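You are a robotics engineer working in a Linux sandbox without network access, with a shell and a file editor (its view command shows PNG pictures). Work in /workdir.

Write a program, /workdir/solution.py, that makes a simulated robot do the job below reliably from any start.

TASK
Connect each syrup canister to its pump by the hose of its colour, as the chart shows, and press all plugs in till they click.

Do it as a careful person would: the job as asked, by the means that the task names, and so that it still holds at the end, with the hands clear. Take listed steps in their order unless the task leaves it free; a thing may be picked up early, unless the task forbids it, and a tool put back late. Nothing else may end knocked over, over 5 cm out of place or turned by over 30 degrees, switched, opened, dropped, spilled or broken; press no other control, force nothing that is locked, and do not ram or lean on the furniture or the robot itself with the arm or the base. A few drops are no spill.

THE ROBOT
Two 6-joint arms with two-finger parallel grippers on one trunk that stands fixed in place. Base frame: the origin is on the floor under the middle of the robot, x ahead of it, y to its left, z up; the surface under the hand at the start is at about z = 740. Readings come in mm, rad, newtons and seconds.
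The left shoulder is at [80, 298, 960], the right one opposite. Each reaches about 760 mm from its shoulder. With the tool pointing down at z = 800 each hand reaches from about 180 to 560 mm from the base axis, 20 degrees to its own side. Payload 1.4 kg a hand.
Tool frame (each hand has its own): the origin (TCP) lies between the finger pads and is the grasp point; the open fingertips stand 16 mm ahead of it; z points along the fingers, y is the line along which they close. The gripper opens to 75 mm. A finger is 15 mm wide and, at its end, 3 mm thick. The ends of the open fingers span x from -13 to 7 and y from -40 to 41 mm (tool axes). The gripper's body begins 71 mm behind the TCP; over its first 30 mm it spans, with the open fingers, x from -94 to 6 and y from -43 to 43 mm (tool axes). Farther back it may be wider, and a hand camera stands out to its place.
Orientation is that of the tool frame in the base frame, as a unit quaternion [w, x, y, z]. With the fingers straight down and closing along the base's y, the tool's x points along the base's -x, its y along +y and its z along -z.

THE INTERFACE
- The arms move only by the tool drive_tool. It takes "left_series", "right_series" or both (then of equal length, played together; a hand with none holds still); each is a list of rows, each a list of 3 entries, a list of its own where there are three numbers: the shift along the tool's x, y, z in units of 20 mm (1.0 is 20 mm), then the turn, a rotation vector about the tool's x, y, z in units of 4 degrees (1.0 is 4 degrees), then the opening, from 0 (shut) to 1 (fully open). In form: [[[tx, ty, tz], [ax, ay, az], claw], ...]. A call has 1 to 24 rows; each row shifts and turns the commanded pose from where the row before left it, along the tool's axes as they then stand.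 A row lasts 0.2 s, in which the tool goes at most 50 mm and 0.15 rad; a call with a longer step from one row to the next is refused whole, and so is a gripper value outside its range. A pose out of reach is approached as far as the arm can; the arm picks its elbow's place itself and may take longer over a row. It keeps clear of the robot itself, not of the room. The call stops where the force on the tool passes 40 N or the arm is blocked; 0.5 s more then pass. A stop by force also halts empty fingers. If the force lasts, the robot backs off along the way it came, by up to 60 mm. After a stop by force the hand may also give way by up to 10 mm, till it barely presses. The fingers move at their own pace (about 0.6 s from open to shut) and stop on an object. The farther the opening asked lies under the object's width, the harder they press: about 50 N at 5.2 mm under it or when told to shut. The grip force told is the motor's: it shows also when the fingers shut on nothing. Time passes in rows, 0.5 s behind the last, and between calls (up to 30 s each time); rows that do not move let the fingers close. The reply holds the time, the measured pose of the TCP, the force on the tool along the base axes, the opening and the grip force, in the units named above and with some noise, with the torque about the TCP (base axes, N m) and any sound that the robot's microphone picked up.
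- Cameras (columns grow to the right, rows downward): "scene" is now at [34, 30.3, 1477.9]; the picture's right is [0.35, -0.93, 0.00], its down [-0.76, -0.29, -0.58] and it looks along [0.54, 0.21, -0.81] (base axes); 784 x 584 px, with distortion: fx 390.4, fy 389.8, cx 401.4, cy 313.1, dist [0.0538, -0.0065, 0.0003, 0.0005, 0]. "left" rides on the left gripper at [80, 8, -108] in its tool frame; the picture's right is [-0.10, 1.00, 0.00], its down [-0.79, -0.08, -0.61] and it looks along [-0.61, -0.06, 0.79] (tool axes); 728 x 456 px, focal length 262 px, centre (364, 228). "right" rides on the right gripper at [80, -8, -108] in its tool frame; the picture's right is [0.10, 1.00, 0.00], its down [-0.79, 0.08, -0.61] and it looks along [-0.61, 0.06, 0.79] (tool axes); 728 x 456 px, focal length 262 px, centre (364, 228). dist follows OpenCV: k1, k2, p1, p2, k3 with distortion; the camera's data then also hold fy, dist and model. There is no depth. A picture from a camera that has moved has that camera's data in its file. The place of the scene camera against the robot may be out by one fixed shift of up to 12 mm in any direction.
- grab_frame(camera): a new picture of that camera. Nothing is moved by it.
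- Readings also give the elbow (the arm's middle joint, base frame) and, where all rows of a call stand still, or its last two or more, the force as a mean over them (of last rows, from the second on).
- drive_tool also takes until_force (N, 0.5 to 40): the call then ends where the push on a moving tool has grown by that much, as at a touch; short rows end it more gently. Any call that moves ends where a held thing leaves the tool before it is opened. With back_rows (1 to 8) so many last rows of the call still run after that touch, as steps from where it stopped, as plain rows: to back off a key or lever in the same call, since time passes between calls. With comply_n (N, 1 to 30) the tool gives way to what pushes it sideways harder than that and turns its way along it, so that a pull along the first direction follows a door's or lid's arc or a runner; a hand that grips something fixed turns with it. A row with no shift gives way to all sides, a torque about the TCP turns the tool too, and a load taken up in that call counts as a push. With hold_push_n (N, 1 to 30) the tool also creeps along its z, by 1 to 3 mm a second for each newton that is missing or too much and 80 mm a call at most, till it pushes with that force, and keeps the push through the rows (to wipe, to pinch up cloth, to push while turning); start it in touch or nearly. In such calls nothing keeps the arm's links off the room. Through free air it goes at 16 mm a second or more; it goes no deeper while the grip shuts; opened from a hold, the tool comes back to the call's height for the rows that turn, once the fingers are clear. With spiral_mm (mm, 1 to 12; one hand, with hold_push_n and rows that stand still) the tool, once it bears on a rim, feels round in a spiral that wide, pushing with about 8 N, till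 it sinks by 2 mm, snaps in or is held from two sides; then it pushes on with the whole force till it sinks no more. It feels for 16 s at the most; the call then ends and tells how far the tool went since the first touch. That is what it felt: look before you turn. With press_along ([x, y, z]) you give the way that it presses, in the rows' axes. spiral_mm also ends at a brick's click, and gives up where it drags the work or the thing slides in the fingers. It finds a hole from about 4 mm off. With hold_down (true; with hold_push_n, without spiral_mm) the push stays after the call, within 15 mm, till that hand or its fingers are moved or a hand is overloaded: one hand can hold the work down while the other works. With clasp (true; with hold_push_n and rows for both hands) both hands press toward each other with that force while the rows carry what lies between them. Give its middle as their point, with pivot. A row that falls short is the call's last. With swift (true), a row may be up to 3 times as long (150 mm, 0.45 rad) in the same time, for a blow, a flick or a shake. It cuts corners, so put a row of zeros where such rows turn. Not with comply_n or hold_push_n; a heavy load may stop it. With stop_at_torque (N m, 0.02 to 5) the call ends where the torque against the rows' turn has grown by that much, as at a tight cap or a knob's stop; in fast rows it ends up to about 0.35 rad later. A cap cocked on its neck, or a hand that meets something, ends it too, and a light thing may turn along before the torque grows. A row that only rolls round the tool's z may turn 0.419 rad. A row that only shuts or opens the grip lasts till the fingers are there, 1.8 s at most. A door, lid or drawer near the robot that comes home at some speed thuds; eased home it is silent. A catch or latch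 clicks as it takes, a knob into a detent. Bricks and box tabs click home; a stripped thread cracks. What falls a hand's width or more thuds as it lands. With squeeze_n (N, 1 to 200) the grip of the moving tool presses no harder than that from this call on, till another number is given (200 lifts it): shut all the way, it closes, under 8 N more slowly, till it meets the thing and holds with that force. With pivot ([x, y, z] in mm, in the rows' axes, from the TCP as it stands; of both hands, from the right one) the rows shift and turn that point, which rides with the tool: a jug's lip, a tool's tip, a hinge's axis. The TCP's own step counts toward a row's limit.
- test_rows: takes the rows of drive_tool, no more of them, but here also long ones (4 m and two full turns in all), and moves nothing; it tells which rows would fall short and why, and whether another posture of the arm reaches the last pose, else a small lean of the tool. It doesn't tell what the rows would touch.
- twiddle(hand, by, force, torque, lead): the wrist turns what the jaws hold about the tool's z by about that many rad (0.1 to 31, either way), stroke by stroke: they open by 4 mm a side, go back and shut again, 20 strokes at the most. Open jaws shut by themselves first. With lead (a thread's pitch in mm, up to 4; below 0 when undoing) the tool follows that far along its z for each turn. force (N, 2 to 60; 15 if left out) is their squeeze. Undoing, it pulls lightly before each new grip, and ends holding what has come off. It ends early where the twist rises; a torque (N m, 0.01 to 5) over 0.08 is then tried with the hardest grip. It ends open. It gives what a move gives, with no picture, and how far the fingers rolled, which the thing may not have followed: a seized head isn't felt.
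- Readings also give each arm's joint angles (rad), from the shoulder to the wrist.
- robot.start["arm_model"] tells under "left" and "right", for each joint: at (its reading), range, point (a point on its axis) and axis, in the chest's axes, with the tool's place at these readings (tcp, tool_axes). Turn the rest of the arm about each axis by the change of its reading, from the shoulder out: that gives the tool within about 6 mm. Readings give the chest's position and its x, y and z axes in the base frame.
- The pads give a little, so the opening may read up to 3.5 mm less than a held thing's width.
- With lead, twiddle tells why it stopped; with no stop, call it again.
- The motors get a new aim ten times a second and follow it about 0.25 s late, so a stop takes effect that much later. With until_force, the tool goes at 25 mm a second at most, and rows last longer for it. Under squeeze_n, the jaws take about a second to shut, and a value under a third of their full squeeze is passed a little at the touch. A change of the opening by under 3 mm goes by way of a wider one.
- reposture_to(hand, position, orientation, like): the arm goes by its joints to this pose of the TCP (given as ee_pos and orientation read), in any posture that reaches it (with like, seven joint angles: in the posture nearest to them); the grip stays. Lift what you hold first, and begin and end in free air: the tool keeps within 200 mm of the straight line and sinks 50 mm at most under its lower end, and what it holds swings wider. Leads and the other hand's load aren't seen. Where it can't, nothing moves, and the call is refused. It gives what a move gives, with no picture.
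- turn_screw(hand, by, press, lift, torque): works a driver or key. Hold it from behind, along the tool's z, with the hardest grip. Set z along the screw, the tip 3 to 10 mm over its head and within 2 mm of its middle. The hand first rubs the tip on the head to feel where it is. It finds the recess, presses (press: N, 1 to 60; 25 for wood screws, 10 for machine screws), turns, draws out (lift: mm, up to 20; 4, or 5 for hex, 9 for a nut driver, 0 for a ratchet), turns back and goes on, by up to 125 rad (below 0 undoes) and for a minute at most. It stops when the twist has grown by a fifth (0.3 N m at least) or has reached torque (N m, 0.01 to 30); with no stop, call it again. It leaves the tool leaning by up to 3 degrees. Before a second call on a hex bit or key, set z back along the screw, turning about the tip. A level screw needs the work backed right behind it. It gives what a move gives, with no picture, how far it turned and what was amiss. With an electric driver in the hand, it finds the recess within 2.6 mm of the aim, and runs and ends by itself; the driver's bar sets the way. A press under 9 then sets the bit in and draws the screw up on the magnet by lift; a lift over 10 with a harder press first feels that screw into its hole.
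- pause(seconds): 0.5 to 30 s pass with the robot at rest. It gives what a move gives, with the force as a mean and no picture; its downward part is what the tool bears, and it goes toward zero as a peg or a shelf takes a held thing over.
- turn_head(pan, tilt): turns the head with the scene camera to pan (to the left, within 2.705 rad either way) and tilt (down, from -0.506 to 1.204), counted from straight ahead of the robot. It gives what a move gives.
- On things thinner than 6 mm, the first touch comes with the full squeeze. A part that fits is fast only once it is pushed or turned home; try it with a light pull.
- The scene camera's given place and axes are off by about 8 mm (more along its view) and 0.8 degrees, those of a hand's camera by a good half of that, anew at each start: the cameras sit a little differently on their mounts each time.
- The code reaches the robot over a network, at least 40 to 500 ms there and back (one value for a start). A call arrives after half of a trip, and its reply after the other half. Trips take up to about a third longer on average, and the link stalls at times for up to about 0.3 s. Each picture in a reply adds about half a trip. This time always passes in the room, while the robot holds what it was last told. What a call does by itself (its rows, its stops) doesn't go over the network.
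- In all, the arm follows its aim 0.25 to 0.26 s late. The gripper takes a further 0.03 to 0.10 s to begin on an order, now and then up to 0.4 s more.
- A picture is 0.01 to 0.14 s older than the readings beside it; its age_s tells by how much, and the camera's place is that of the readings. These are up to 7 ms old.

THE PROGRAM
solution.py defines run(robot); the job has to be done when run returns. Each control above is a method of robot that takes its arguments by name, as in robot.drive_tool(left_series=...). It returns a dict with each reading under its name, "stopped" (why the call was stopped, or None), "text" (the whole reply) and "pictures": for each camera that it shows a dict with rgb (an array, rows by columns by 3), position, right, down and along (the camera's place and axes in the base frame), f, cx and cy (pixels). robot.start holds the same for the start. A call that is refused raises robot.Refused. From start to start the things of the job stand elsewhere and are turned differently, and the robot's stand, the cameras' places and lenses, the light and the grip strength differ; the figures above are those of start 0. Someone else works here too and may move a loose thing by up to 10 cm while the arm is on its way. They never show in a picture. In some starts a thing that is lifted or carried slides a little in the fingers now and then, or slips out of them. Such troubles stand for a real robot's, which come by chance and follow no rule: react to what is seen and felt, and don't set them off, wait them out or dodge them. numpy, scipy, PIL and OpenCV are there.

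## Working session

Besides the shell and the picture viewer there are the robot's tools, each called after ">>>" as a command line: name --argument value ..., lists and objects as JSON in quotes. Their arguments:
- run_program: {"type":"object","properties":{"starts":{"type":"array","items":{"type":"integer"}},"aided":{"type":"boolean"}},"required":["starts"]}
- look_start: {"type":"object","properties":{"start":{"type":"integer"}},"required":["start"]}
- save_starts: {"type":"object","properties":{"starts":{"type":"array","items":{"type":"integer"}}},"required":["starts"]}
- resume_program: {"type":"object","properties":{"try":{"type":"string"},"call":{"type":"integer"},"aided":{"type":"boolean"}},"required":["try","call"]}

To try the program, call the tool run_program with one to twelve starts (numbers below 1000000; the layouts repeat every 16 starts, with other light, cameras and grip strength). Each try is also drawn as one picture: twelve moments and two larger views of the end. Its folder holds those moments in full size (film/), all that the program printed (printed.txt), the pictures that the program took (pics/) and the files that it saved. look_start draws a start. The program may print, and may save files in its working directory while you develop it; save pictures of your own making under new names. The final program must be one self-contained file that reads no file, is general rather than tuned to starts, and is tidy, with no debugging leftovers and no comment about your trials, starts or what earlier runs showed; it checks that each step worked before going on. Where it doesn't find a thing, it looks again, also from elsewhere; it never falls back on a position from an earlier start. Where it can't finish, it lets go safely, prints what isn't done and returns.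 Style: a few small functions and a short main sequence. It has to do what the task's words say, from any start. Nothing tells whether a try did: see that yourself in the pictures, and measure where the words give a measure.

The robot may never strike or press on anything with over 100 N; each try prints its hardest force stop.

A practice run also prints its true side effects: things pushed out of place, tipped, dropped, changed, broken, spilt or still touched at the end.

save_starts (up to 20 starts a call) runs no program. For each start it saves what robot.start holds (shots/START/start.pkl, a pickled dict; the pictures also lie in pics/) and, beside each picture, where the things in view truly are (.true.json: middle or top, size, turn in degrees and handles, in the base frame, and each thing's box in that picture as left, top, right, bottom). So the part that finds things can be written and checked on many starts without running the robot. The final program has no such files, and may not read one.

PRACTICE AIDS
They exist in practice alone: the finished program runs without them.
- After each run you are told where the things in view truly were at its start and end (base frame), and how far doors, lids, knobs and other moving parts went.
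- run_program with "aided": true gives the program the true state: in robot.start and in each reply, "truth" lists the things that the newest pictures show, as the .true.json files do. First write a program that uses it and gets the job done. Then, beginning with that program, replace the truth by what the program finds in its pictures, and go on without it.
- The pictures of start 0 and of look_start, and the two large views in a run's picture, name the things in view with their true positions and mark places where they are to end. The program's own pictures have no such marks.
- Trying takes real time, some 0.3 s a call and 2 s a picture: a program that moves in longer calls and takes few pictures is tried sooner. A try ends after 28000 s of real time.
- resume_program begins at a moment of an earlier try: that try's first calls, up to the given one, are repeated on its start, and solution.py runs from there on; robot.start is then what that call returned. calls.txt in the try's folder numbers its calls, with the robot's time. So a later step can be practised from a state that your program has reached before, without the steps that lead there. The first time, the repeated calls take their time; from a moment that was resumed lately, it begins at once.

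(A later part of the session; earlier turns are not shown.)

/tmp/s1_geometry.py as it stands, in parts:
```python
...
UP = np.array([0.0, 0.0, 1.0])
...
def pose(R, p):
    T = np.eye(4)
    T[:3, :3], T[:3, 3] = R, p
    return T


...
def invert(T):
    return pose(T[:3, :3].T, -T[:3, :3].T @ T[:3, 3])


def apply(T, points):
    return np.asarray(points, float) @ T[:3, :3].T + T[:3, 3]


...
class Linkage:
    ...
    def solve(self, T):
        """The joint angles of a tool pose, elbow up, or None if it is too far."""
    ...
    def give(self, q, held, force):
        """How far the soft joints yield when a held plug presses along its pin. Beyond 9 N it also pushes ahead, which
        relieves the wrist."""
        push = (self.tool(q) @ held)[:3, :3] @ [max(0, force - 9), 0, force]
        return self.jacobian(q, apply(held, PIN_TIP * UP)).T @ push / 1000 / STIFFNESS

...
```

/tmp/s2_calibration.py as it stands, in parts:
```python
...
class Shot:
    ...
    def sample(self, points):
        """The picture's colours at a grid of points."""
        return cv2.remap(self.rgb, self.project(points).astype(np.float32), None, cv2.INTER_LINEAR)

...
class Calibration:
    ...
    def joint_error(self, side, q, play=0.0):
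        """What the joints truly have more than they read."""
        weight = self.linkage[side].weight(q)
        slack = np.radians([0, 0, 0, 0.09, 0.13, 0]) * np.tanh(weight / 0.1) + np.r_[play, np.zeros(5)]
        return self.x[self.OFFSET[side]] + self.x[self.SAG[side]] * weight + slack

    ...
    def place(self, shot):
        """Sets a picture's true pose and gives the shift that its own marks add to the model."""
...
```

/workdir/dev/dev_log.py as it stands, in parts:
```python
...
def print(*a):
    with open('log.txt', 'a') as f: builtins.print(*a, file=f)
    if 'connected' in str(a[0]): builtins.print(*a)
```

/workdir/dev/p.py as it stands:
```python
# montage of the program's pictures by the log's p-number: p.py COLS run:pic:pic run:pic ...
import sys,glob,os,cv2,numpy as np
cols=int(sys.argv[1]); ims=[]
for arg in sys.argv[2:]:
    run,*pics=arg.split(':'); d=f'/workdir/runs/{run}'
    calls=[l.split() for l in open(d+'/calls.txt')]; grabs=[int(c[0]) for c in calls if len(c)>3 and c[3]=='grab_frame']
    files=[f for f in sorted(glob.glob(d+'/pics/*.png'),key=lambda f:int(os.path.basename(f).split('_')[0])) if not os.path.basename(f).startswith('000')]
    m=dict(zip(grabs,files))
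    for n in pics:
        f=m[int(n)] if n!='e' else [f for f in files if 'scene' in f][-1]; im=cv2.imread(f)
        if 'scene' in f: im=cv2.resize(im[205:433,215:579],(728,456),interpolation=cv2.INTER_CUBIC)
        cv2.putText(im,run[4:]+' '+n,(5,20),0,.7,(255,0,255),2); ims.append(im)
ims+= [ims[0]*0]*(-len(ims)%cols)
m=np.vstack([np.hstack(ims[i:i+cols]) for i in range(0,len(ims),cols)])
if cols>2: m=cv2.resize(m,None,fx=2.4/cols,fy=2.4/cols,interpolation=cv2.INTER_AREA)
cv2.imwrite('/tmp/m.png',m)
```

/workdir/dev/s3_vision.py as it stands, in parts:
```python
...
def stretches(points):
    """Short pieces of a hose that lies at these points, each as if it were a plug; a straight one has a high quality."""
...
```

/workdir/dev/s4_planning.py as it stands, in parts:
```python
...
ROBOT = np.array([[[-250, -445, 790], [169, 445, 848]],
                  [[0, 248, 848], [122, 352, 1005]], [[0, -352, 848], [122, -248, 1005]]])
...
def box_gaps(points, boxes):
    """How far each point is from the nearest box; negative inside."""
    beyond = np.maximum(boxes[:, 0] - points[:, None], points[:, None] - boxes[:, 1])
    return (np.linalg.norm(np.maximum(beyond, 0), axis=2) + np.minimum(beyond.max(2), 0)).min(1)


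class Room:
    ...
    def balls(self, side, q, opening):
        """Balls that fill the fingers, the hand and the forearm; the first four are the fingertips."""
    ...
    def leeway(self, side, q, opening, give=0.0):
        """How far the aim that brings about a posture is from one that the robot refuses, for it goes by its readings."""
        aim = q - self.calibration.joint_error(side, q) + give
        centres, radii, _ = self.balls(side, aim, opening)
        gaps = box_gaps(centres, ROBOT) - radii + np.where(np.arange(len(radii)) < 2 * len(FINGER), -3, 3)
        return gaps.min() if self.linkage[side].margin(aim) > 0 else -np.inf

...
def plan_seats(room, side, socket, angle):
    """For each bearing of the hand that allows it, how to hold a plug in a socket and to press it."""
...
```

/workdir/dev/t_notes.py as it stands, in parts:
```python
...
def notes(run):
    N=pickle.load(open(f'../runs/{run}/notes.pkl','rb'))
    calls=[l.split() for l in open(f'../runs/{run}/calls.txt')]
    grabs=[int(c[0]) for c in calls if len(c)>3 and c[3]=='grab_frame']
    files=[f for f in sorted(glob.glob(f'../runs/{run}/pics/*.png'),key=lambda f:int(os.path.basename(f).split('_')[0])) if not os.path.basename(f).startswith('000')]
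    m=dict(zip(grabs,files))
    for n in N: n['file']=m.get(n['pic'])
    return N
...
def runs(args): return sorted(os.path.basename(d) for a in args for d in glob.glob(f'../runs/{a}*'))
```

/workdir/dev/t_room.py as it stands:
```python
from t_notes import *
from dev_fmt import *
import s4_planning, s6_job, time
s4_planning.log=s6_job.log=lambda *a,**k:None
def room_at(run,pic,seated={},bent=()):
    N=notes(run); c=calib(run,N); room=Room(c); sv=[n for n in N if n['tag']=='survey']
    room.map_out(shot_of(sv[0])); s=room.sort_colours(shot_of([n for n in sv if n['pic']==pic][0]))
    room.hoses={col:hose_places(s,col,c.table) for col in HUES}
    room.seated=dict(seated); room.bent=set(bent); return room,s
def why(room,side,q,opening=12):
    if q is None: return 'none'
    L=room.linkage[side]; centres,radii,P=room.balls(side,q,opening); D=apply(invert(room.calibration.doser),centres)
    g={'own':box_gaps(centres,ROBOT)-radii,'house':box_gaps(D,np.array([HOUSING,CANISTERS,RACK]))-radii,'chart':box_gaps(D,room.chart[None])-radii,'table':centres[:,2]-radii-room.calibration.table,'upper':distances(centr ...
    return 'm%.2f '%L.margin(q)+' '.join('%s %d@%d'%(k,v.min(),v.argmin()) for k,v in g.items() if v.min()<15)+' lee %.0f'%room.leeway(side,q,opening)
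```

```bash
cd /workdir; sed -n 1,80p dev/s2_calibration.py; cat dev/dev_log.py dev/t_notes.py
```

```text
from s1_geometry import *

# ---------------------------------------------------------------- cameras and their calibration

class Shot:
    """A picture without distortion. Its camera truly stands at T, and is read to stand at read."""

    def __init__(self, camera, picture, play=0.0):
        self.camera, self.play = camera, play
        self.rgb, self.f = np.ascontiguousarray(picture["rgb"]), picture["f"]
        self.centre = np.array([picture["cx"], picture["cy"]])
        if "dist" in picture:
            K = np.array([[self.f, 0, self.centre[0]], [0, self.f, self.centre[1]], [0, 0, 1]])
            lens = K * [1, picture["fy"] / self.f, 1]
            self.rgb = cv2.undistort(self.rgb, lens, np.array(picture["dist"], float), None, K)
        self.read = pose_from_axes([picture[k] for k in ("right", "down", "along")], picture["position"])
        self.T = self.read
        self.marks, self.pixels = [], np.zeros((0, 2))
        self.colours = None

    def project(self, points, T=None):
        Q = apply(invert(self.T if T is None else T), points)
        return Q[..., :2] / np.maximum(Q[..., 2:], 1) * self.f + self.centre

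    def rays(self, pixels):
        """The lines of sight, scaled to a depth of 1 mm."""
        flat = (np.asarray(pixels) - self.centre) / self.f
        return flat @ self.T[:3, :2].T + self.T[:3, 2]

    def depth_at(self, pixels, z):
        """The depth at which the lines of sight come down to the height z."""
        return (self.T[2, 3] - z) / np.maximum(-self.rays(pixels)[..., 2], 1e-6)

    def on_plane(self, pixels, z):
        return self.T[:3, 3] + self.rays(pixels) * self.depth_at(pixels, z)[..., None]

    def sample(self, points):
        """The picture's colours at a grid of points."""
        return cv2.remap(self.rgb, self.project(points).astype(np.float32), None, cv2.INTER_LINEAR)

    def inside(self, pixels, border=4):
        return np.all((pixels > border) & (pixels < np.array(self.rgb.shape[1::-1]) - border), axis=-1)

    def sensitivity(self, points, T):
        """How the pixels of points change as the camera at T shifts and turns about the base axes."""
        arms = points - T[:3, 3]
        Q = arms @ T[:3, :3]
        rows = (T[:3, :2].T - (Q[:, :2] / Q[:, 2:])[:, :, None] * T[:3, 2]) * (self.f / Q[:, 2])[:, None, None]
        return np.concatenate([-rows, np.cross(rows, arms[:, None])], axis=2)


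def nudged(T, twist):
    return pose(turn(twist[3:]) @ T[:3, :3], T[:3, 3] + twist[:3])


def dark_spots(rgb):
    """The middles of small dark patches on a light ground."""
    grey = cv2.GaussianBlur(rgb.astype(np.float32).mean(2), (0, 0), 0.6)
    ground = cv2.morphologyEx(grey, cv2.MORPH_CLOSE, cv2.getStructuringElement(cv2.MORPH_ELLIPSE, (27, 27)))
    dark = 1 - grey / np.maximum(ground, 1)
    count, labels, stats, _ = cv2.connectedComponentsWithStats(((dark > 0.35) & (ground > 70)).astype(np.uint8))
    spots = [[-1e4, -1e4]]
    for i, (x, y, w, h, area) in enumerate(stats):
        if 3 <= area <= 600 and area >= 0.5 * w * h and max(w, h) <= 34 and min(x, y) >= 3:
            window = np.s_[y - 2:y + h + 2, x - 2:x + w + 2]
            patch = cv2.dilate((labels[window] == i).astype(np.uint8), np.ones((3, 3)))
            m = cv2.moments(np.clip(dark[window] - 0.15, 0, 1) * patch)
            spots.append([x - 2 + m["m10"] / m["m00"], y - 2 + m["m01"] / m["m00"]])
    return np.array(spots)


def distances(a, b):
    return np.linalg.norm(a[:, None] - b[None], axis=-1)


def find_doser(shot):
    """The doser's rough pose from its two rows of sockets in a scene picture."""
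    spots = dark_spots(shot.rgb)
    places = shot.on_plane(spots, NOMINAL_TABLE + DOSER_HEIGHT)
    best, found = 6.5, None
import pickle, time
np.set_printoptions(precision=2, suppress=True, linewidth=220)
MOST_STEPS = 28
SPY, NOTES = [], []
def fmt(a):
    if isinstance(a, Plug): return 'Plug(%s yaw %.0f dip %.0f q %.2f)' % (a.centre.round(1), np.degrees(np.arctan2(a.pin[1], a.pin[0])), -np.degrees(np.arcsin(a.pin[2])), a.quality)
    if isinstance(a, Plan):
        if a.goal is None: return 'None'
        d = a.goal.place[:3, 0 if a.seats else 2]
        return 'Plan(%s %s a%.0f cost %.1f g %.1f open %.0f roll %.0f s %.1f goal %s dir %.0f)' % ('direct' if a.seats else 'STAGE', a.side, np.degrees(a.angle), a.cost, a.grasp.cost, a.grasp.opening, np.degrees(np.arcsin(a.grasp.place[2, 1])), a.goal.cost, a.goal.place[:2, 3].round(), np.degrees(np.arctan2(d[1], d[0])))
    if isinstance(a, list): return '[' + ', '.join(map(fmt, a)) + ']'
    return str(a)
def log(*args, shot=None, **keep):
    spy = SPY[-1] if SPY else None
    print('%5.0f c%d p%d' % ((spy.clock, spy.calls, spy.pic) if spy else (0, 0, 0)), *map(fmt, args))
    if spy and (shot is not None or keep):
        if shot is not None: keep.update(T=shot.T, read=shot.read, camera=shot.camera, play=shot.play)
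        if 'plug' in keep: keep['plug'] = tuple(keep['plug'])
        NOTES.append(dict(keep, tag=args[0], pic=spy.pic, colour=spy.colour, truth=spy.truth)); pickle.dump(NOTES, open('notes.pkl', 'wb'))
class Spy:
    def __init__(self, robot):
        self.robot, self.start, self.Refused = robot, robot.start, robot.Refused
        self.clock = self.calls = self.pic = 0; self.colour = ''; self.truth = None; SPY.append(self)
    def __getattr__(self, name):
        def call(**kw):
            r = getattr(self.robot, name)(**kw); self.calls += 1; self.clock = r.get('clock', self.clock)
            odd = [l for l in r['text'].split('\n') if l and not l.startswith(('stops so far', 'left_', 'right_', 'chest', 'head pan', 'clock', 'left joints', 'right joints'))]
            if name == 'grab_frame':
                self.pic = self.calls; self.truth = r.get('truth')
                t = [(t['centre'], t['yaw'], t['tilt']) for t in self.truth or [] if t['name'] == self.colour + ' hose plug']
                if t: print('          truth', kw['camera'], t)
                odd = [l for l in odd if 'heard' in l]
            if odd or r.get('stopped'): print('          !!', name, r.get('stopped'), odd)
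            return r
        return call
import builtins
def print(*a):
    with open('log.txt', 'a') as f: builtins.print(*a, file=f)
    if 'connected' in str(a[0]): builtins.print(*a)
from t_ov import *
from s6_job import *
import os
def notes(run):
    N=pickle.load(open(f'../runs/{run}/notes.pkl','rb'))
    calls=[l.split() for l in open(f'../runs/{run}/calls.txt')]
    grabs=[int(c[0]) for c in calls if len(c)>3 and c[3]=='grab_frame']
    files=[f for f in sorted(glob.glob(f'../runs/{run}/pics/*.png'),key=lambda f:int(os.path.basename(f).split('_')[0])) if not os.path.basename(f).startswith('000')]
    m=dict(zip(grabs,files))
    for n in N: n['file']=m.get(n['pic'])
    return N
def shot_of(n):
    j=json.load(open(n['file'][:-4]+'.json')); j=j.get('camera',j) if isinstance(j.get('camera'),dict) else j
    j['rgb']=cv2.imread(n['file'])[...,::-1]; s=Shot(n['camera'],j,n['play']); s.T=n['T']; return s
def doser_of(N):
    n=[n for n in N if 'cal' in n][0]; return pose(turn(n['cal'][3]*UP),n['cal'][:3]),n['outline']
def calib(run,N):
    st=int(run.split('start')[1]); c=Calibration(pickle.load(open(f'../shots/{st%16}/start.pkl','rb'))); c.x=[n for n in N if 'cal' in n][0]['cal'].copy(); return c
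def runs(args): return sorted(os.path.basename(d) for a in args for d in glob.glob(f'../runs/{a}*'))
```

```bash
cd /workdir; grep -n "" runs/029_start41/log.txt | awk -F: '$1>329' | cut -c1-200 | grep -v "candidate\|view left\|view right\| probe \| press \|revised" | head -80; grep -n survey runs/029_start41/log.txt | awk '{print $4}' | tr '\n' ' '
```

```text
368:the pin does not find the socket
369: 1077 c516 p454 pull 0 23.486910138395046 11.7 [0.0, -2.4, -0.4]
370:the right arm cannot reach that pose
371: 1087 c521 p521 survey {1: 'red', 9: 'red', 4: 'green', 8: 'green', 0: 'orange', 7: 'orange', 2: 'yellow'} set()
372: 1087 c521 p521 UNPLUG yellow 2 -74 Plan(direct right a55 cost 7.2 g 0.4 open 26 roll 0 s 0.1 goal [346. 196.] dir 30) 50.0
373: 1103 c526 p521 gripped 12.7
374: 1104 c527 p521 pull 0 2.772347258945956 12.7 [4.4, 8.4, -11.3]
375:          !! drive_tool None ['heard: pop']
376: 1106 c528 p521 pull 6 77.16522958267444 12.7 [-0.4, -1.5, -1.0]
377: 1107 c529 p521 landing 0 [-11.  -6. 272.] 12.9
378: 1111 c531 p531 hover [13 12] [ 1.28 -0.47  0.52] -1.0
384:          !! drive_tool None ['heard: snap']
386: 1126 c540 p531 SEATED yellow 2
387: 1137 c545 p545 survey {1: 'red', 9: 'red', 4: 'green', 8: 'green', 0: 'orange', 7: 'orange', 2: 'yellow'} set()
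389: 1147 c549 p547 CHOSEN yellow 6 Plan(direct right a65 cost 6.2 g 0.0 open 22 roll 0 s 4.2 goal [437. 308.] dir 40)
390: 1155 c551 p551 side view None Plug([ 502.7 -266.6  753.7] yaw -132 dip -48 q 0.17)
391:no yellow plug lies where one was expected
392: 1164 c554 p554 survey {1: 'red', 9: 'red', 4: 'green', 8: 'green', 0: 'orange', 7: 'orange', 2: 'yellow'} set()
397: 1186 c562 p560 UNPLUG yellow 2 28 Plan(direct left a55 cost 4.7 g 2.2 open 26 roll 0 s 0.2 goal [346. 196.] dir 40) -40.0
398: 1203 c567 p560 gripped 12.0
399:          !! drive_tool None ['heard: pop']
400: 1204 c568 p560 pull 0 22.015003159208504 11.9 [0.0, 0.2, -1.7]
401: 1214 c571 p560 landing 0 [-10.  -8. 272.] 9.4
402: 1219 c573 p573 hover [13 12] [-0.12 -0.04 -0.19] 0.25
405:          !! drive_tool None ['heard: snap']
407: 1226 c578 p573 SEATED yellow 2
408:          !! drive_tool None ["left hand out of reach, approached as far as the arm can: row 4 (row 4: the arm would meet the robot's body; short by 5.0 mm and 0.017 rad)"]
409:the left arm was stopped: left hand out of reach, approached as far as the arm can: row 4 (row 4: the arm would meet the robot's body; short by 5.0 mm and 0.017 rad)
410:a orange plug has come out of its socket
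411: 1234 c583 p583 survey {1: 'red', 9: 'red', 4: 'green', 8: 'green', 0: 'orange', 2: 'yellow'} set()
413: 1261 c591 p589 UNPLUG orange 0 9 Plan(direct left a55 cost 4.4 g 0.5 open 26 roll 0 s 0.8 goal [347. 308.] dir 40) -60.0
414: 1277 c599 p589 gripped 11.7
415:          !! drive_tool None ['heard: pop']
416: 1278 c600 p589 pull 0 22.50327655413821 11.7 [0.0, -1.0, -0.7]
417: 1288 c603 p589 SHORT [ 1.21 -0.81  1.79  1.51  2.47  0.75] [ 1.22 -0.84  1.73  1.45  2.48  0.73] [9.4, -1.2, -15.4] [1.211, -0.806, 0.0, 1.787, 1.504, 2.468, 0.749]
418:the left arm fell 25 mm short
419:the left arm cannot reach that pose
420:          !! drive_tool None ['heard: thud']
421: 1296 c608 p608 survey {1: 'red', 9: 'red', 4: 'green', 8: 'green', 2: 'yellow'} set()
430: 1324 c616 p614 CHOSEN yellow 6 Plan(STAGE left a-90 cost 7.3 g 0.0 open 22 roll -0 s 1.4 goal [246. 414.] dir 115)
431: 1334 c619 p619 side view None Plug([455.4 444.1 744.9] yaw 58 dip -0 q -0.02)
432:no yellow plug lies where one was expected
433: 1340 c622 p622 survey {1: 'red', 9: 'red', 4: 'green', 8: 'green', 2: 'yellow'} set()
441: 1372 c632 p629 CHOSEN yellow 6 Plan(direct left a65 cost 3.9 g 1.9 open 48 roll -25 s 0.0 goal [437. 308.] dir -0)
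442: 1380 c634 p634 side view None Plug([645.8 644.3 757.6] yaw 161 dip 57 q -0.10)
443:no yellow plug lies where one was expected
444: 1387 c637 p637 survey {1: 'red', 9: 'red', 4: 'green', 8: 'green', 2: 'yellow'} set()
449: 1387 c637 p637 CHOSEN orange 0 Plan(direct left a75 cost 2.7 g 1.5 open 22 roll 0 s 1.3 goal [347. 308.] dir -50)
450: 1402 c640 p640 side view None Plug([336.3 317.2 808.5] yaw -91 dip 31 q 0.67)
452: 1406 c642 p642 top view Plug([334.2 318.4 810.6] yaw -91 dip 31 q 0.67)
454: 1406 c642 p642 AGAIN Plug([334.2 318.4 810.6] yaw -91 dip 31 q 0.67) 0.8782533192450829
455: 1410 c644 p644 side view Plug([337.3 314.9 805.2] yaw -121 dip 0 q 0.80) Plug([334.2 318.4 810.9] yaw -91 dip 30 q 0.85)
457: 1415 c646 p646 top view Plug([334.3 318.4 810.9] yaw -91 dip 30 q 0.85)
459: 1415 c646 p646 landing -1 [-115.  -90.  229.] 26.4
460: 1423 c652 p646 down [3.34 0.66 0.39]
461: 1424 c653 p646 shut 0.0 [3.64 0.12 2.03]
462:the left hand has missed the plug
463: 1431 c658 p658 survey {1: 'red', 9: 'red', 4: 'green', 8: 'green', 2: 'yellow'} set()
470: 1431 c658 p658 CHOSEN purple 3 Plan(direct right a70 cost 1.6 g 0.0 open 22 roll -0 s 0.6 goal [346. 140.] dir 30)
471: 1450 c661 p661 side view Plug([332.3 -12.  745.4] yaw 143 dip -1 q 0.69) Plug([329.4 -24.  757.4] yaw 88 dip 57 q 0.54)
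473:the right hand cannot take the purple plug as it lies
474: 1458 c664 p664 survey {1: 'red', 9: 'red', 4: 'green', 8: 'green', 2: 'yellow'} set()
479: 1458 c664 p664 CHOSEN orange 0 Plan(direct left a75 cost 2.7 g 1.5 open 22 roll 0 s 1.3 goal [347. 308.] dir -50)
480: 1474 c666 p666 side view None Plug([339.1 317.7 808.6] yaw -91 dip 28 q 0.59)
481:no orange plug lies where one was expected
482: 1480 c669 p669 survey {1: 'red', 9: 'red', 4: 'green', 8: 'green', 2: 'yellow'} set()
487: 1480 c669 p669 CHOSEN purple 3 Plan(direct right a70 cost 1.9 g 0.3 open 26 roll 0 s 0.6 goal [346. 140.] dir 30)
488: 1496 c671 p671 side view Plug([333.5 -22.5 745.2] yaw 119 dip 1 q 0.80) Plug([328.9 -26.2 752.8] yaw 87 dip 36 q 0.83)
490: 1500 c673 p673 top view Plug([328.6 -26.4 753.5] yaw 84 dip 38 q 0.86)
492: 1500 c673 p673 AGAIN Plug([328.6 -26.4 753.5] yaw 84 dip 38 q 0.86) 0.09208704150194882
493: 1504 c675 p675 side view Plug([329.9 -26.6 745.5] yaw 95 dip 2 q 0.87) Plug([327.2 -25.8 754.2] yaw 79 dip 40 q 0.87)
495: 1508 c677 p677 top view Plug([327.  -25.7 754.1] yaw 80 dip 40 q 0.87)
497: 1508 c677 p677 landing 1 [-145.   50.  229.] 24.9
498: 1516 c684 p677 down [-1.35  0.74  1.01]
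499: 1517 c685 p677 shut 11.7 [-0.71  1.12  1.3 ]
500: 1518 c686 p677 landing 1 [-145.   50.  229.] 23.7
501: 1528 c689 p689 hover [14 13 12] [ 0.47 -0.19  0.12] -0.75
542:the pin does not find the socket
543: 1652 c751 p689 pull 0 21.51338251217703 10.9 [-0.2, -1.4, -1.0]
544: 1653 c752 p689 landing 0 [  50. -122.  290.] 11.1
p49 p78 p104 p137 p186 p215 p255 p279 p319 p347 p374 p381 p386 p397 p409 p418 p441 p521 p545 p554 p583 p608 p622 p637 p658 p664 p669 p758 p830 p859 
```

```bash
cd /workdir; python3 dev/p.py 3 029_start41:441:454:521:545:573:583:608:637:689
```

```text
(no output)
```

View /tmp/m.png

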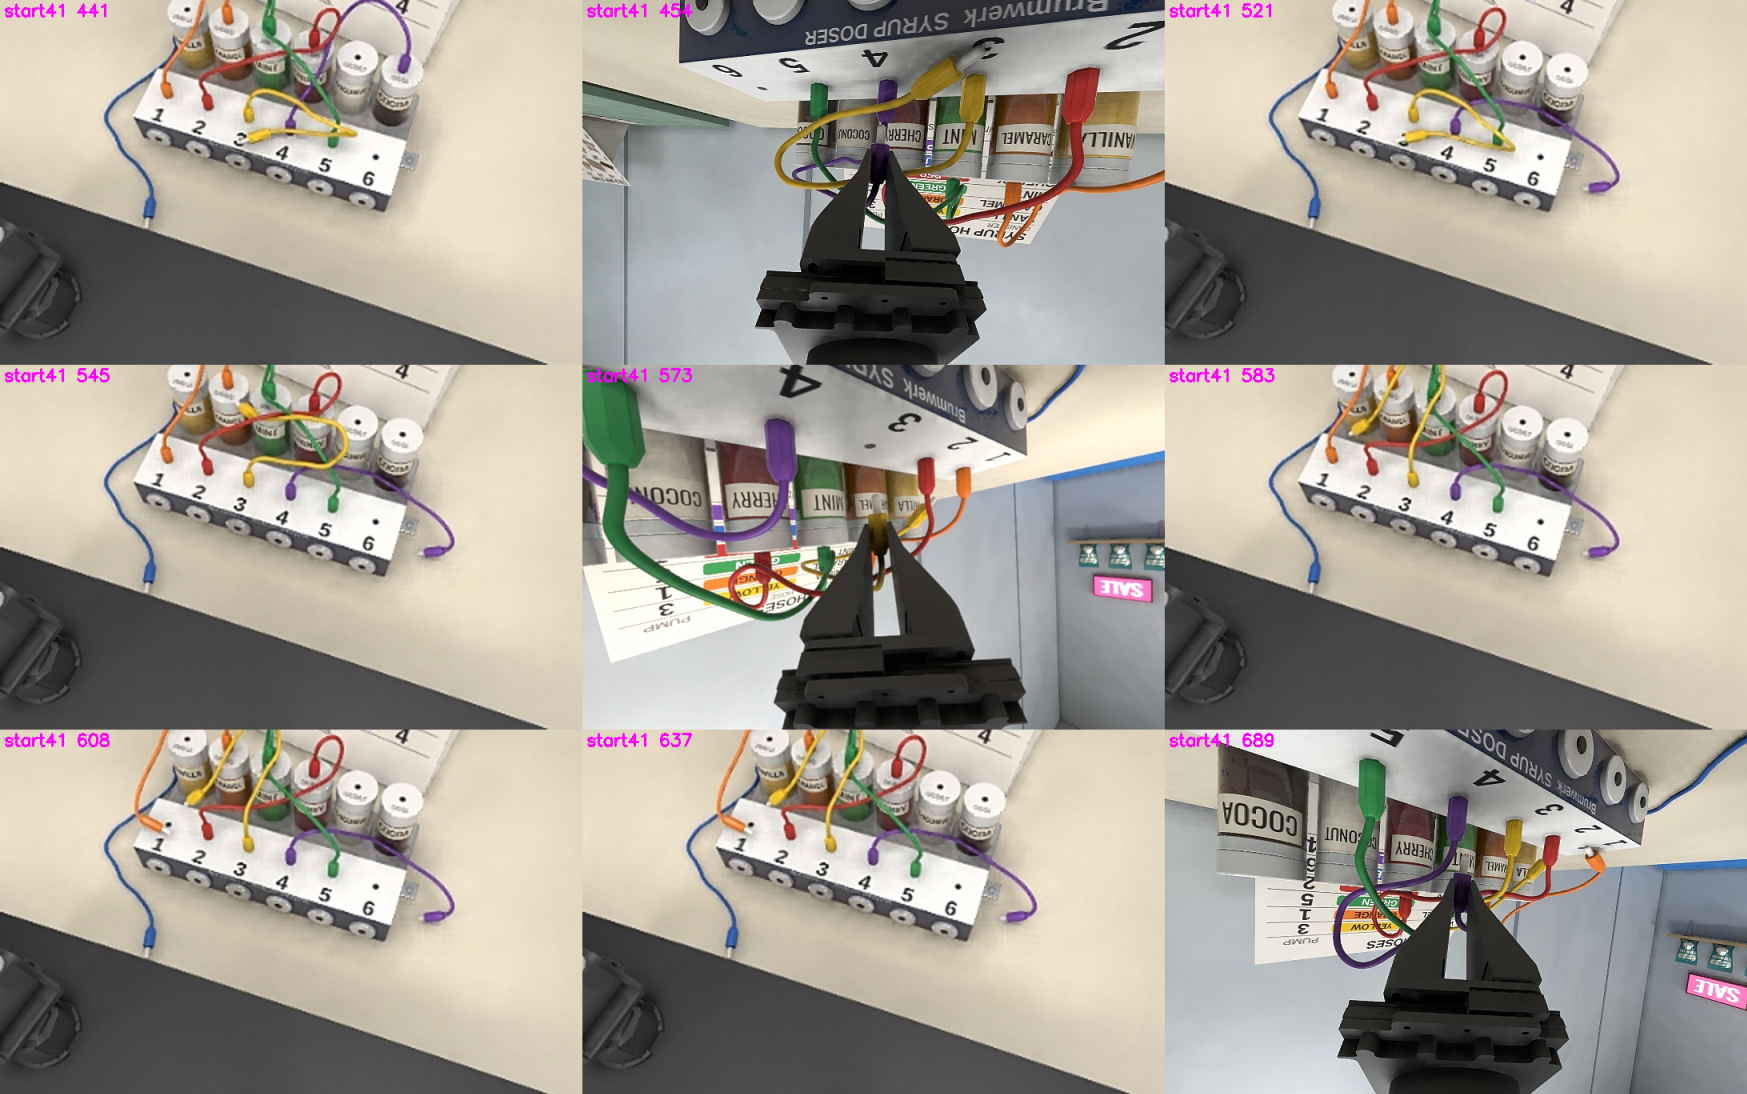

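```bash
cd /workdir; cat > solution.py <<'E'
import numpy as np
def run(robot):
    def go(rows):
        r=robot.drive_tool(right_series=rows); print(r['right_ee_pos'], r['right_orientation'], r['stopped'], [l for l in r['text'].splitlines() if 'reach' in l or 'lean' in l]); return r
    z=[0,0,0]
    go([[[0.5,0,0],z,0.3]]*2); go([[[-0.5,0,0],z,0.3]]*2); go([[[0.5,0,0],z,0.3]]*2)
    n=0
    while n<30:
        r=go([[[0.5,0,0],z,0.3]]); n+=1
        if 'out of reach' in r['text']: break
    go([[[0.25,0,0],z,0.3]]); go([[[0.25,0,0],z,0.3]]); go([[z,z,0.3]]); 
    print('back', n)
    go([[[-0.5,0,0],z,0.3]]); go([[[-0.5,0,0],z,0.3]]);go([[[-0.5,0,0],z,0.3]]); go([[[-0.5,0,0],z,0.3]]*(n-2))
    go([[[-0.5,0,0],z,0.3]]*2); go([[[0.5,0,0],z,0.3]]*2)
E
```

```text
(no output)
```

>>> run_program --starts '[0]' --aided true

```text
start 0: the program ran to its end; ended at 27 s after 29 calls; force stops 0; side effects: none; picture: runs/030_start0/film.png
truly, at the start (base frame, mm): yellow hose middle [405.0, 582.0, 743.0]; yellow hose plug middle [261.0, 550.0, 746.0], turned -93.0 degrees; yellow hose plug middle [546.0, 537.0, 746.0], turned -93.0 degrees; orange hose middle [529.0, -92.0, 745.0]; orange hose plug middle [384.0, -68.0, 747.0], turned -83.0 degrees; orange hose plug middle [666.0, -37.0, 746.0], turned -83.0 degrees; green hose middle [416.0, -13.0, 743.0]; green hose plug middle [269.0, 8.0, 746.0], turned -83.0 degrees; green hose plug middle [552.0, 44.0, 746.0], turned -83.0 degrees; red hose middle [393.0, 648.0, 743.0]; red hose plug middle [254.0, 599.0, 746.0], turned -86.0 degrees; red hose plug middle [538.0, 619.0, 746.0], turned -86.0 degrees; blue hose middle [400.0, 432.0, 743.0]; blue hose plug middle [273.0, 356.0,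 746.0], turned -74.0 degrees; purple hose middle [441.0, -100.0, 743.0]; purple hose plug middle [294.0, -82.0, 746.0], turned -82.0 degrees
truly, at the end (base frame, mm): yellow hose middle [405.0, 582.0, 743.0]; yellow hose plug middle [261.0, 550.0, 746.0], turned -93.0 degrees; yellow hose plug middle [546.0, 537.0, 746.0], turned -93.0 degrees; orange hose middle [529.0, -92.0, 745.0]; orange hose plug middle [384.0, -68.0, 747.0], turned -83.0 degrees; orange hose plug middle [666.0, -37.0, 746.0], turned -83.0 degrees; green hose middle [416.0, -13.0, 743.0]; green hose plug middle [269.0, 8.0, 746.0], turned -83.0 degrees; green hose plug middle [552.0, 44.0, 746.0], turned -83.0 degrees; red hose middle [393.0, 648.0, 743.0]; red hose plug middle [254.0, 599.0, 746.0], turned -86.0 degrees; red hose plug middle [538.0, 619.0, 746.0], turned -86.0 degrees; blue hose middle [400.0, 432.0, 743.0]; blue hose plug middle [273.0, 356.0, 746.0], turned -74.0 degrees; purple hose middle [441.0, -100.0, 743.0]; purple hose plug middle [294.0, -82.0, 746.0], turned -82.0 degrees
[378.2, -301.8, 881.9] [-0.003, 0.001, 1.0, -0.003] None []
[397.0, -301.6, 882.3] [0.001, 0.001, 1.0, -0.003] None []
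[378.5, -301.8, 881.9] [-0.004, 0.002, 1.0, -0.004] None []
[367.4, -301.4, 882.8] [-0.004, 0.002, 1.0, -0.004] None []
[358.0, -301.5, 881.3] [-0.004, 0.002, 1.0, -0.004] None []
[348.0, -302.6, 882.1] [-0.004, 0.003, 1.0, -0.004] None []
[337.8, -302.9, 882.9] [-0.004, 0.003, 1.0, -0.004] None []
[328.6, -303.2, 883.7] [-0.004, 0.003, 1.0, -0.004] None []
[318.1, -302.3, 882.9] [-0.004, 0.002, 1.0, -0.004] None []
[309.2, -302.3, 882.3] [-0.003, 0.002, 1.0, -0.003] None []
[298.5, -302.9, 882.5] [-0.003, 0.003, 1.0, -0.004] None []
[288.3, -302.0, 881.9] [-0.003, 0.003, 1.0, -0.004] None []
[279.2, -301.9, 882.9] [-0.002, 0.003, 1.0, -0.004] None []
[269.4, -301.7, 882.6] [-0.003, 0.002, 1.0, -0.004] None []
[258.9, -300.7, 882.8] [-0.002, 0.002, 1.0, -0.004] None []
[248.7, -301.0, 882.1] [-0.002, 0.002, 1.0, -0.004] None []
[239.2, -301.2, 882.1] [-0.001, 0.002, 1.0, -0.004] None []
[229.4, -302.0, 883.2] [0.001, 0.003, 1.0, -0.003] None []
[221.9, -301.1, 883.3] [0.001, 0.002, 1.0, -0.003] None []
[221.9, -301.1, 883.3] [0.001, 0.002, 1.0, -0.003] None ["right hand out of reach, approached as far as the arm can: row 1 (row 1: the arm would meet the robot's body; short by 10.0 mm and 0.0 rad)"]
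[221.9, -301.1, 883.3] [0.001, 0.002, 1.0, -0.003] None ["right hand out of reach, approached as far as the arm can: row 1 (row 1: the arm would meet the robot's body; short by 4.0 mm and 0.0 rad)"]
[221.9, -301.1, 883.3] [0.001, 0.002, 1.0, -0.003] None ["right hand out of reach, approached as far as the arm can: row 1 (row 1: the arm would meet the robot's body; short by 5.0 mm and 0.0 rad)"]
[221.9, -301.1, 883.3] [0.001, 0.002, 1.0, -0.003] None []
back 17
[228.9, -301.2, 882.7] [-0.002, 0.001, 1.0, -0.003] None []
[238.7, -301.4, 882.1] [-0.002, 0.002, 1.0, -0.003] None []
[248.1, -301.4, 881.8] [-0.002, 0.002, 1.0, -0.003] None []
[402.1, -300.9, 881.8] [0.002, 0.002, 1.0, -0.004] None []
[420.8, -300.9, 882.1] [0.002, 0.002, 1.0, -0.004] None []
[401.8, -301.6, 881.5] [-0.004, 0.002, 1.0, -0.003] None []
```

```bash
cd /workdir; sed -n 190,198p runs/029_start57/calls.txt | cut -c1-300; cat dev/t_body3.py | head -40; ls runs/029_start57
```

```text
190 396.6 s drive_tool
191 397.8 s drive_tool
192 400.1 s drive_tool
193 401.8 s drive_tool
194 403.1 s drive_tool
195 405.4 s drive_tool
196 406.4 s drive_tool
197 407.3 s reposture_to
198 408.6 s drive_tool
from t_notes import *
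import re
cal=Calibration(pickle.load(open('../shots/9/start.pkl','rb'))); room=Room(cal)
B=[];OK=[]
for run,op in (('026',75),('027',12)):
  for side,qs,t in pickle.load(open(f'../runs/{run}_start9/tests.pkl','rb')):
    m=re.search(r"\(row (\d+): ([^;]*); short by ([\d.]+) mm and ([\d.]+)",t)
    if not m: OK+=[(side,qs[-1],op)]; continue
    row,why,mm,rad=int(m[1]),m[2],float(m[3]),float(m[4])
    if 'other' in why or row<12: continue
    L=cal.linkage[side]; step=gap(L.tool(qs[row]),L.tool(qs[row-1]))[0]
    f=max(0,1-mm/step); qb=qs[row-1]+f*(qs[row]-qs[row-1]); B.append((side,qb,op,mm,step,qs[row]))
if __name__=='__main__':
    by={}
    for side,q,op,mm,step,q1 in B:
        c,r,P=room.balls(side,q,op); G=np.stack([box_gaps(c,ROBOT[:1])-r,box_gaps(c,ROBOT[1:])-r]); i,j=np.unravel_index(G.argmin(),G.shape)
        c1,r,P=room.balls(side,q1,op); g1=(box_gaps(c1,ROBOT)-r).min()
        where='top' if c[j,0]<169 else 'front' if 790<c[j,2]<848 else 'edge' if c[j,2]>848 else 'low'
        by.setdefault((int(i),int(j//2 if j<22 else j)),[]).append((G.min(),g1)); by.setdefault((int(i)+5,where),[]).append((G.min(),g1))
    for k,v in sorted(by.items()): print(k,len(v),np.percentile(np.array(v)[:,0],[0,25,50,75,100]).round(),np.percentile(np.array(v)[:,1],[50,90,100]).round())
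    print(np.percentile([b[3] for b in B],[0,25,50,75,100]),np.percentile([b[4] for b in B],[0,50,100]))
    g=[(box_gaps(room.balls(s,q,op)[0],ROBOT)-room.balls(s,q,op)[1]).min() for s,q,op in OK]; print(np.percentile(g,[0,2,5,10,25]))
calls.txt
film
film.png
log.txt
notes.pkl
pics
printed.txt
solution.py
```

```bash
cd /workdir/dev; cat > t_ref.py <<'E'
from t_room import *
def show(run,pic,side,socket,angle,dirs):
    room,s=room_at(run,pic); L=room.linkage[side]; seats=plan_seats(room,side,socket,np.radians(angle)); print(run,side,socket,angle)
    for b,seat in seats.items():
        out=[]
        for far in (0,3):
          for f in (0,5,10,16,22):
            held=seat.held@pose(np.eye(3),far*UP)
            q=L.solve(seat.place@pose(np.eye(3),[-1,0,3])@invert(held)); out.append(round(room.leeway(side,q,12,L.give(q,held,f))))
        aim=seat.q-room.calibration.joint_error(side,seat.q)+L.give(seat.q,seat.held,10); c,r,_=room.balls(side,aim,12); g=box_gaps(c,ROBOT)-r
        print('  ',round(np.degrees(b)),round(seat.cost,1),out,g.argmin(),c[g.argmin()].round(),'<<<' if round(np.degrees(b)) in dirs else '')
show('029_start57',172,'right',4,60,[-20])
show('029_start53',434,'right',2,65,[10])
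show('029_start53',434,'right',2,55,[10])
E
python3 t_ref.py; grep -n "UNPLUG" ../runs/029_start53/log.txt
```

```text
029_start57 right 4 60
   -30 1.2 [35, 26, 25, 44, 50, 35, 26, 24, 46, 51] 29 [210. 167. 775.] 
   -20 0.1 [25, 13, 10, 31, 38, 25, 13, 9, 29, 39] 29 [195. 136. 777.] <<<
   30 0.1 [32, 18, 12, 17, 23, 32, 18, 10, 16, 21] 29 [195. -18. 775.] 
   40 0.2 [47, 31, 22, 25, 28, 47, 31, 21, 24, 27] 29 [207. -41. 776.] 
   50 0.4 [65, 48, 36, 37, 38, 65, 48, 35, 36, 37] 29 [222. -59. 776.] 
   60 0.5 [86, 68, 54, 53, 52, 86, 68, 53, 52, 51] 29 [240. -72. 776.] 
   70 0.7 [110, 91, 76, 72, 69, 110, 91, 75, 72, 69] 29 [263. -81. 776.] 
   80 1.0 [127, 113, 101, 94, 87, 127, 113, 100, 94, 87] 29 [288. -86. 777.] 
   90 1.2 [141, 129, 117, 107, 96, 141, 129, 117, 107, 97] 22 [297. -11. 833.] 
   100 1.9 [155, 145, 135, 122, 108, 156, 145, 135, 122, 109] 22 [315. -13. 835.] 
029_start53 right 2 65
   -20 0.1 [18, 9, 13, 17, 21, 18, 8, 11, 19, 22] 29 [188. 146. 766.] 
   -10 0.1 [12, 3, 8, 12, 12, 12, 1, 6, 15, 13] 29 [180. 110. 767.] 
   10 0.1 [13, 5, 10, 10, 6, 13, 4, 7, 13, 8] 29 [182.  42. 767.] <<<
   20 0.1 [20, 11, 13, 13, 9, 20, 10, 11, 15, 11] 29 [188.  13. 766.] 
   30 0.1 [32, 21, 20, 18, 15, 32, 21, 18, 21, 17] 29 [197. -13. 766.] 
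   40 0.2 [48, 35, 29, 27, 24, 48, 34, 28, 29, 26] 29 [210. -34. 765.] 
   50 0.4 [67, 52, 43, 40, 36, 67, 52, 42, 41, 38] 29 [225. -51. 765.] 
029_start53 right 2 55
   30 0.1 [31, 18, 8, 12, 18, 31, 18, 8, 12, 18] 29 [197.  -9. 794.] 
   40 0.2 [47, 32, 21, 24, 28, 47, 32, 21, 24, 27] 29 [210. -30. 794.] 
   50 0.4 [66, 51, 38, 39, 41, 66, 51, 38, 39, 41] 29 [227. -48. 794.] 
   60 1.0 [88, 72, 58, 58, 57, 88, 72, 58, 58, 58] 29 [247. -61. 794.] 
299:  917 c408 p406 UNPLUG yellow 2 -77 Plan(direct left a50 cost 4.2 g 0.7 open 26 roll 0 s 0.1 goal [345.  95.] dir 19) 39.0
325: 1018 c454 p452 UNPLUG yellow 2 -70 Plan(direct right a65 cost 4.8 g 0.1 open 26 roll 0 s 0.1 goal [345.  95.] dir -11) 19.0
```

```bash
cd /workdir/dev; cat > t_thin.py <<'E'
from t_room import *
for run in runs(['016','019','024','025','029']):
    N=notes(run); sv=[n for n in N if n['tag']=='survey']
    room,s=room_at(run,sv[0]['pic']); c=room.calibration
    t=np.median(s.sample(apply(c.doser,[[[-100,y,-60] for y in range(-150,150,10)]]))[0],0)
    print(run,t,{k:(len(v),len(stretches(v))) for k,v in room.hoses.items()})
E
python3 t_thin.py
```

```text
016_start11 [221. 216. 195.] {'red': (394, 13), 'orange': (441, 14), 'yellow': (441, 14), 'green': (410, 14), 'blue': (248, 9), 'purple': (367, 13)}
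016_start13 [231. 207. 171.] {'red': (284, 13), 'orange': (425, 14), 'yellow': (414, 14), 'green': (134, 6), 'blue': (100, 4), 'purple': (104, 4)}
016_start14 [205.  192.5 170. ] {'red': (177, 8), 'orange': (343, 14), 'yellow': (370, 14), 'green': (287, 13), 'blue': (266, 14), 'purple': (189, 13)}
016_start4 [197.5 188.  162. ] {'red': (377, 14), 'orange': (529, 14), 'yellow': (378, 12), 'green': (508, 13), 'blue': (341, 13), 'purple': (344, 14)}
016_start6 [174.  164.5 140. ] {'red': (456, 14), 'orange': (463, 13), 'yellow': (481, 14), 'green': (331, 10), 'blue': (359, 14), 'purple': (250, 13)}
016_start9 [205. 195. 170.] {'red': (369, 14), 'orange': (501, 14), 'yellow': (400, 13), 'green': (475, 13), 'blue': (227, 10), 'purple': (376, 13)}
019_start0 [231.5 204.  169. ] {'red': (397, 14), 'orange': (592, 14), 'yellow': (595, 14), 'green': (463, 14), 'blue': (160, 8), 'purple': (386, 13)}
019_start1 [212.  196.  169.5] {'red': (204, 9), 'orange': (504, 14), 'yellow': (309, 14), 'green': (388, 14), 'blue': (148, 6), 'purple': (246, 12)}
019_start13 [231. 207. 171.] {'red': (285, 14), 'orange': (422, 14), 'yellow': (414, 14), 'green': (132, 6), 'blue': (98, 4), 'purple': (98, 3)}
019_start15 [233.5 223.5 197. ] {'red': (328, 13), 'orange': (540, 13), 'yellow': (409, 13), 'green': (394, 14), 'blue': (751, 22), 'purple': (406, 14)}
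019_start2 [196. 183. 159.] {'red': (375, 13), 'orange': (495, 14), 'yellow': (275, 9), 'green': (371, 13), 'blue': (231, 11), 'purple': (259, 13)}
019_start6 [174.  164.5 140. ] {'red': (460, 14), 'orange': (464, 13), 'yellow': (482, 14), 'green': (325, 10), 'blue': (361, 14), 'purple': (251, 13)}
024_start18 [205.5 195.  164. ] {'red': (57, 1), 'orange': (456, 21), 'yellow': (167, 9), 'green': (282, 13), 'blue': (49, 2), 'purple': (82, 5)}
024_start19 [191.5 186.5 168.5] {'red': (157, 8), 'orange': (228, 13), 'yellow': (187, 13), 'green': (245, 13), 'blue': (849, 26), 'purple': (162, 9)}
024_start21 [135.  127.5 106. ] {'red': (287, 10), 'orange': (540, 14), 'yellow': (522, 13), 'green': (413, 13), 'blue': (303, 14), 'purple': (315, 13)}
024_start23 [188.  172.5 144.5] {'red': (284, 13), 'orange': (649, 14), 'yellow': (500, 13), 'green': (500, 13), 'blue': (160, 8), 'purple': (435, 13)}
024_start24 [207.5 186.  155. ] {'red': (284, 10), 'orange': (598, 18), 'yellow': (572, 14), 'green': (128, 4), 'blue': (155, 7), 'purple': (131, 3)}
024_start26 [217. 205. 181.] {'red': (225, 13), 'orange': (335, 14), 'yellow': (230, 13), 'green': (321, 14), 'blue': (448, 23), 'purple': (263, 14)}
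025_start21 [135.5 127.  106. ] {'red': (264, 10), 'orange': (542, 14), 'yellow': (517, 13), 'green': (406, 13), 'blue': (298, 14), 'purple': (313, 13)}
025_start25 [194. 167. 141.] {'red': (678, 14), 'orange': (850, 14), 'yellow': (627, 13), 'green': (558, 14), 'blue': (300, 10), 'purple': (591, 14)}
025_start37 [172. 161. 142.] {'red': (510, 14), 'orange': (631, 14), 'yellow': (572, 13), 'green': (461, 13), 'blue': (471, 14), 'purple': (483, 14)}
029_start41 [205. 195. 175.] {'red': (378, 14), 'orange': (540, 14), 'yellow': (396, 13), 'green': (477, 13), 'blue': (273, 10), 'purple': (462, 13)}
029_start53 [194.5 181.  162. ] {'red': (323, 14), 'orange': (389, 14), 'yellow': (369, 13), 'green': (279, 13), 'blue': (301, 14), 'purple': (303, 13)}
029_start57 [167. 150. 127.] {'red': (251, 12), 'orange': (466, 14), 'yellow': (358, 13), 'green': (246, 10), 'blue': (54, 1), 'purple': (284, 13)}
029_start69 [167. 148. 123.] {'red': (207, 9), 'orange': (581, 18), 'yellow': (446, 13), 'green': (180, 8), 'blue': (121, 4), 'purple': (262, 10)}
```

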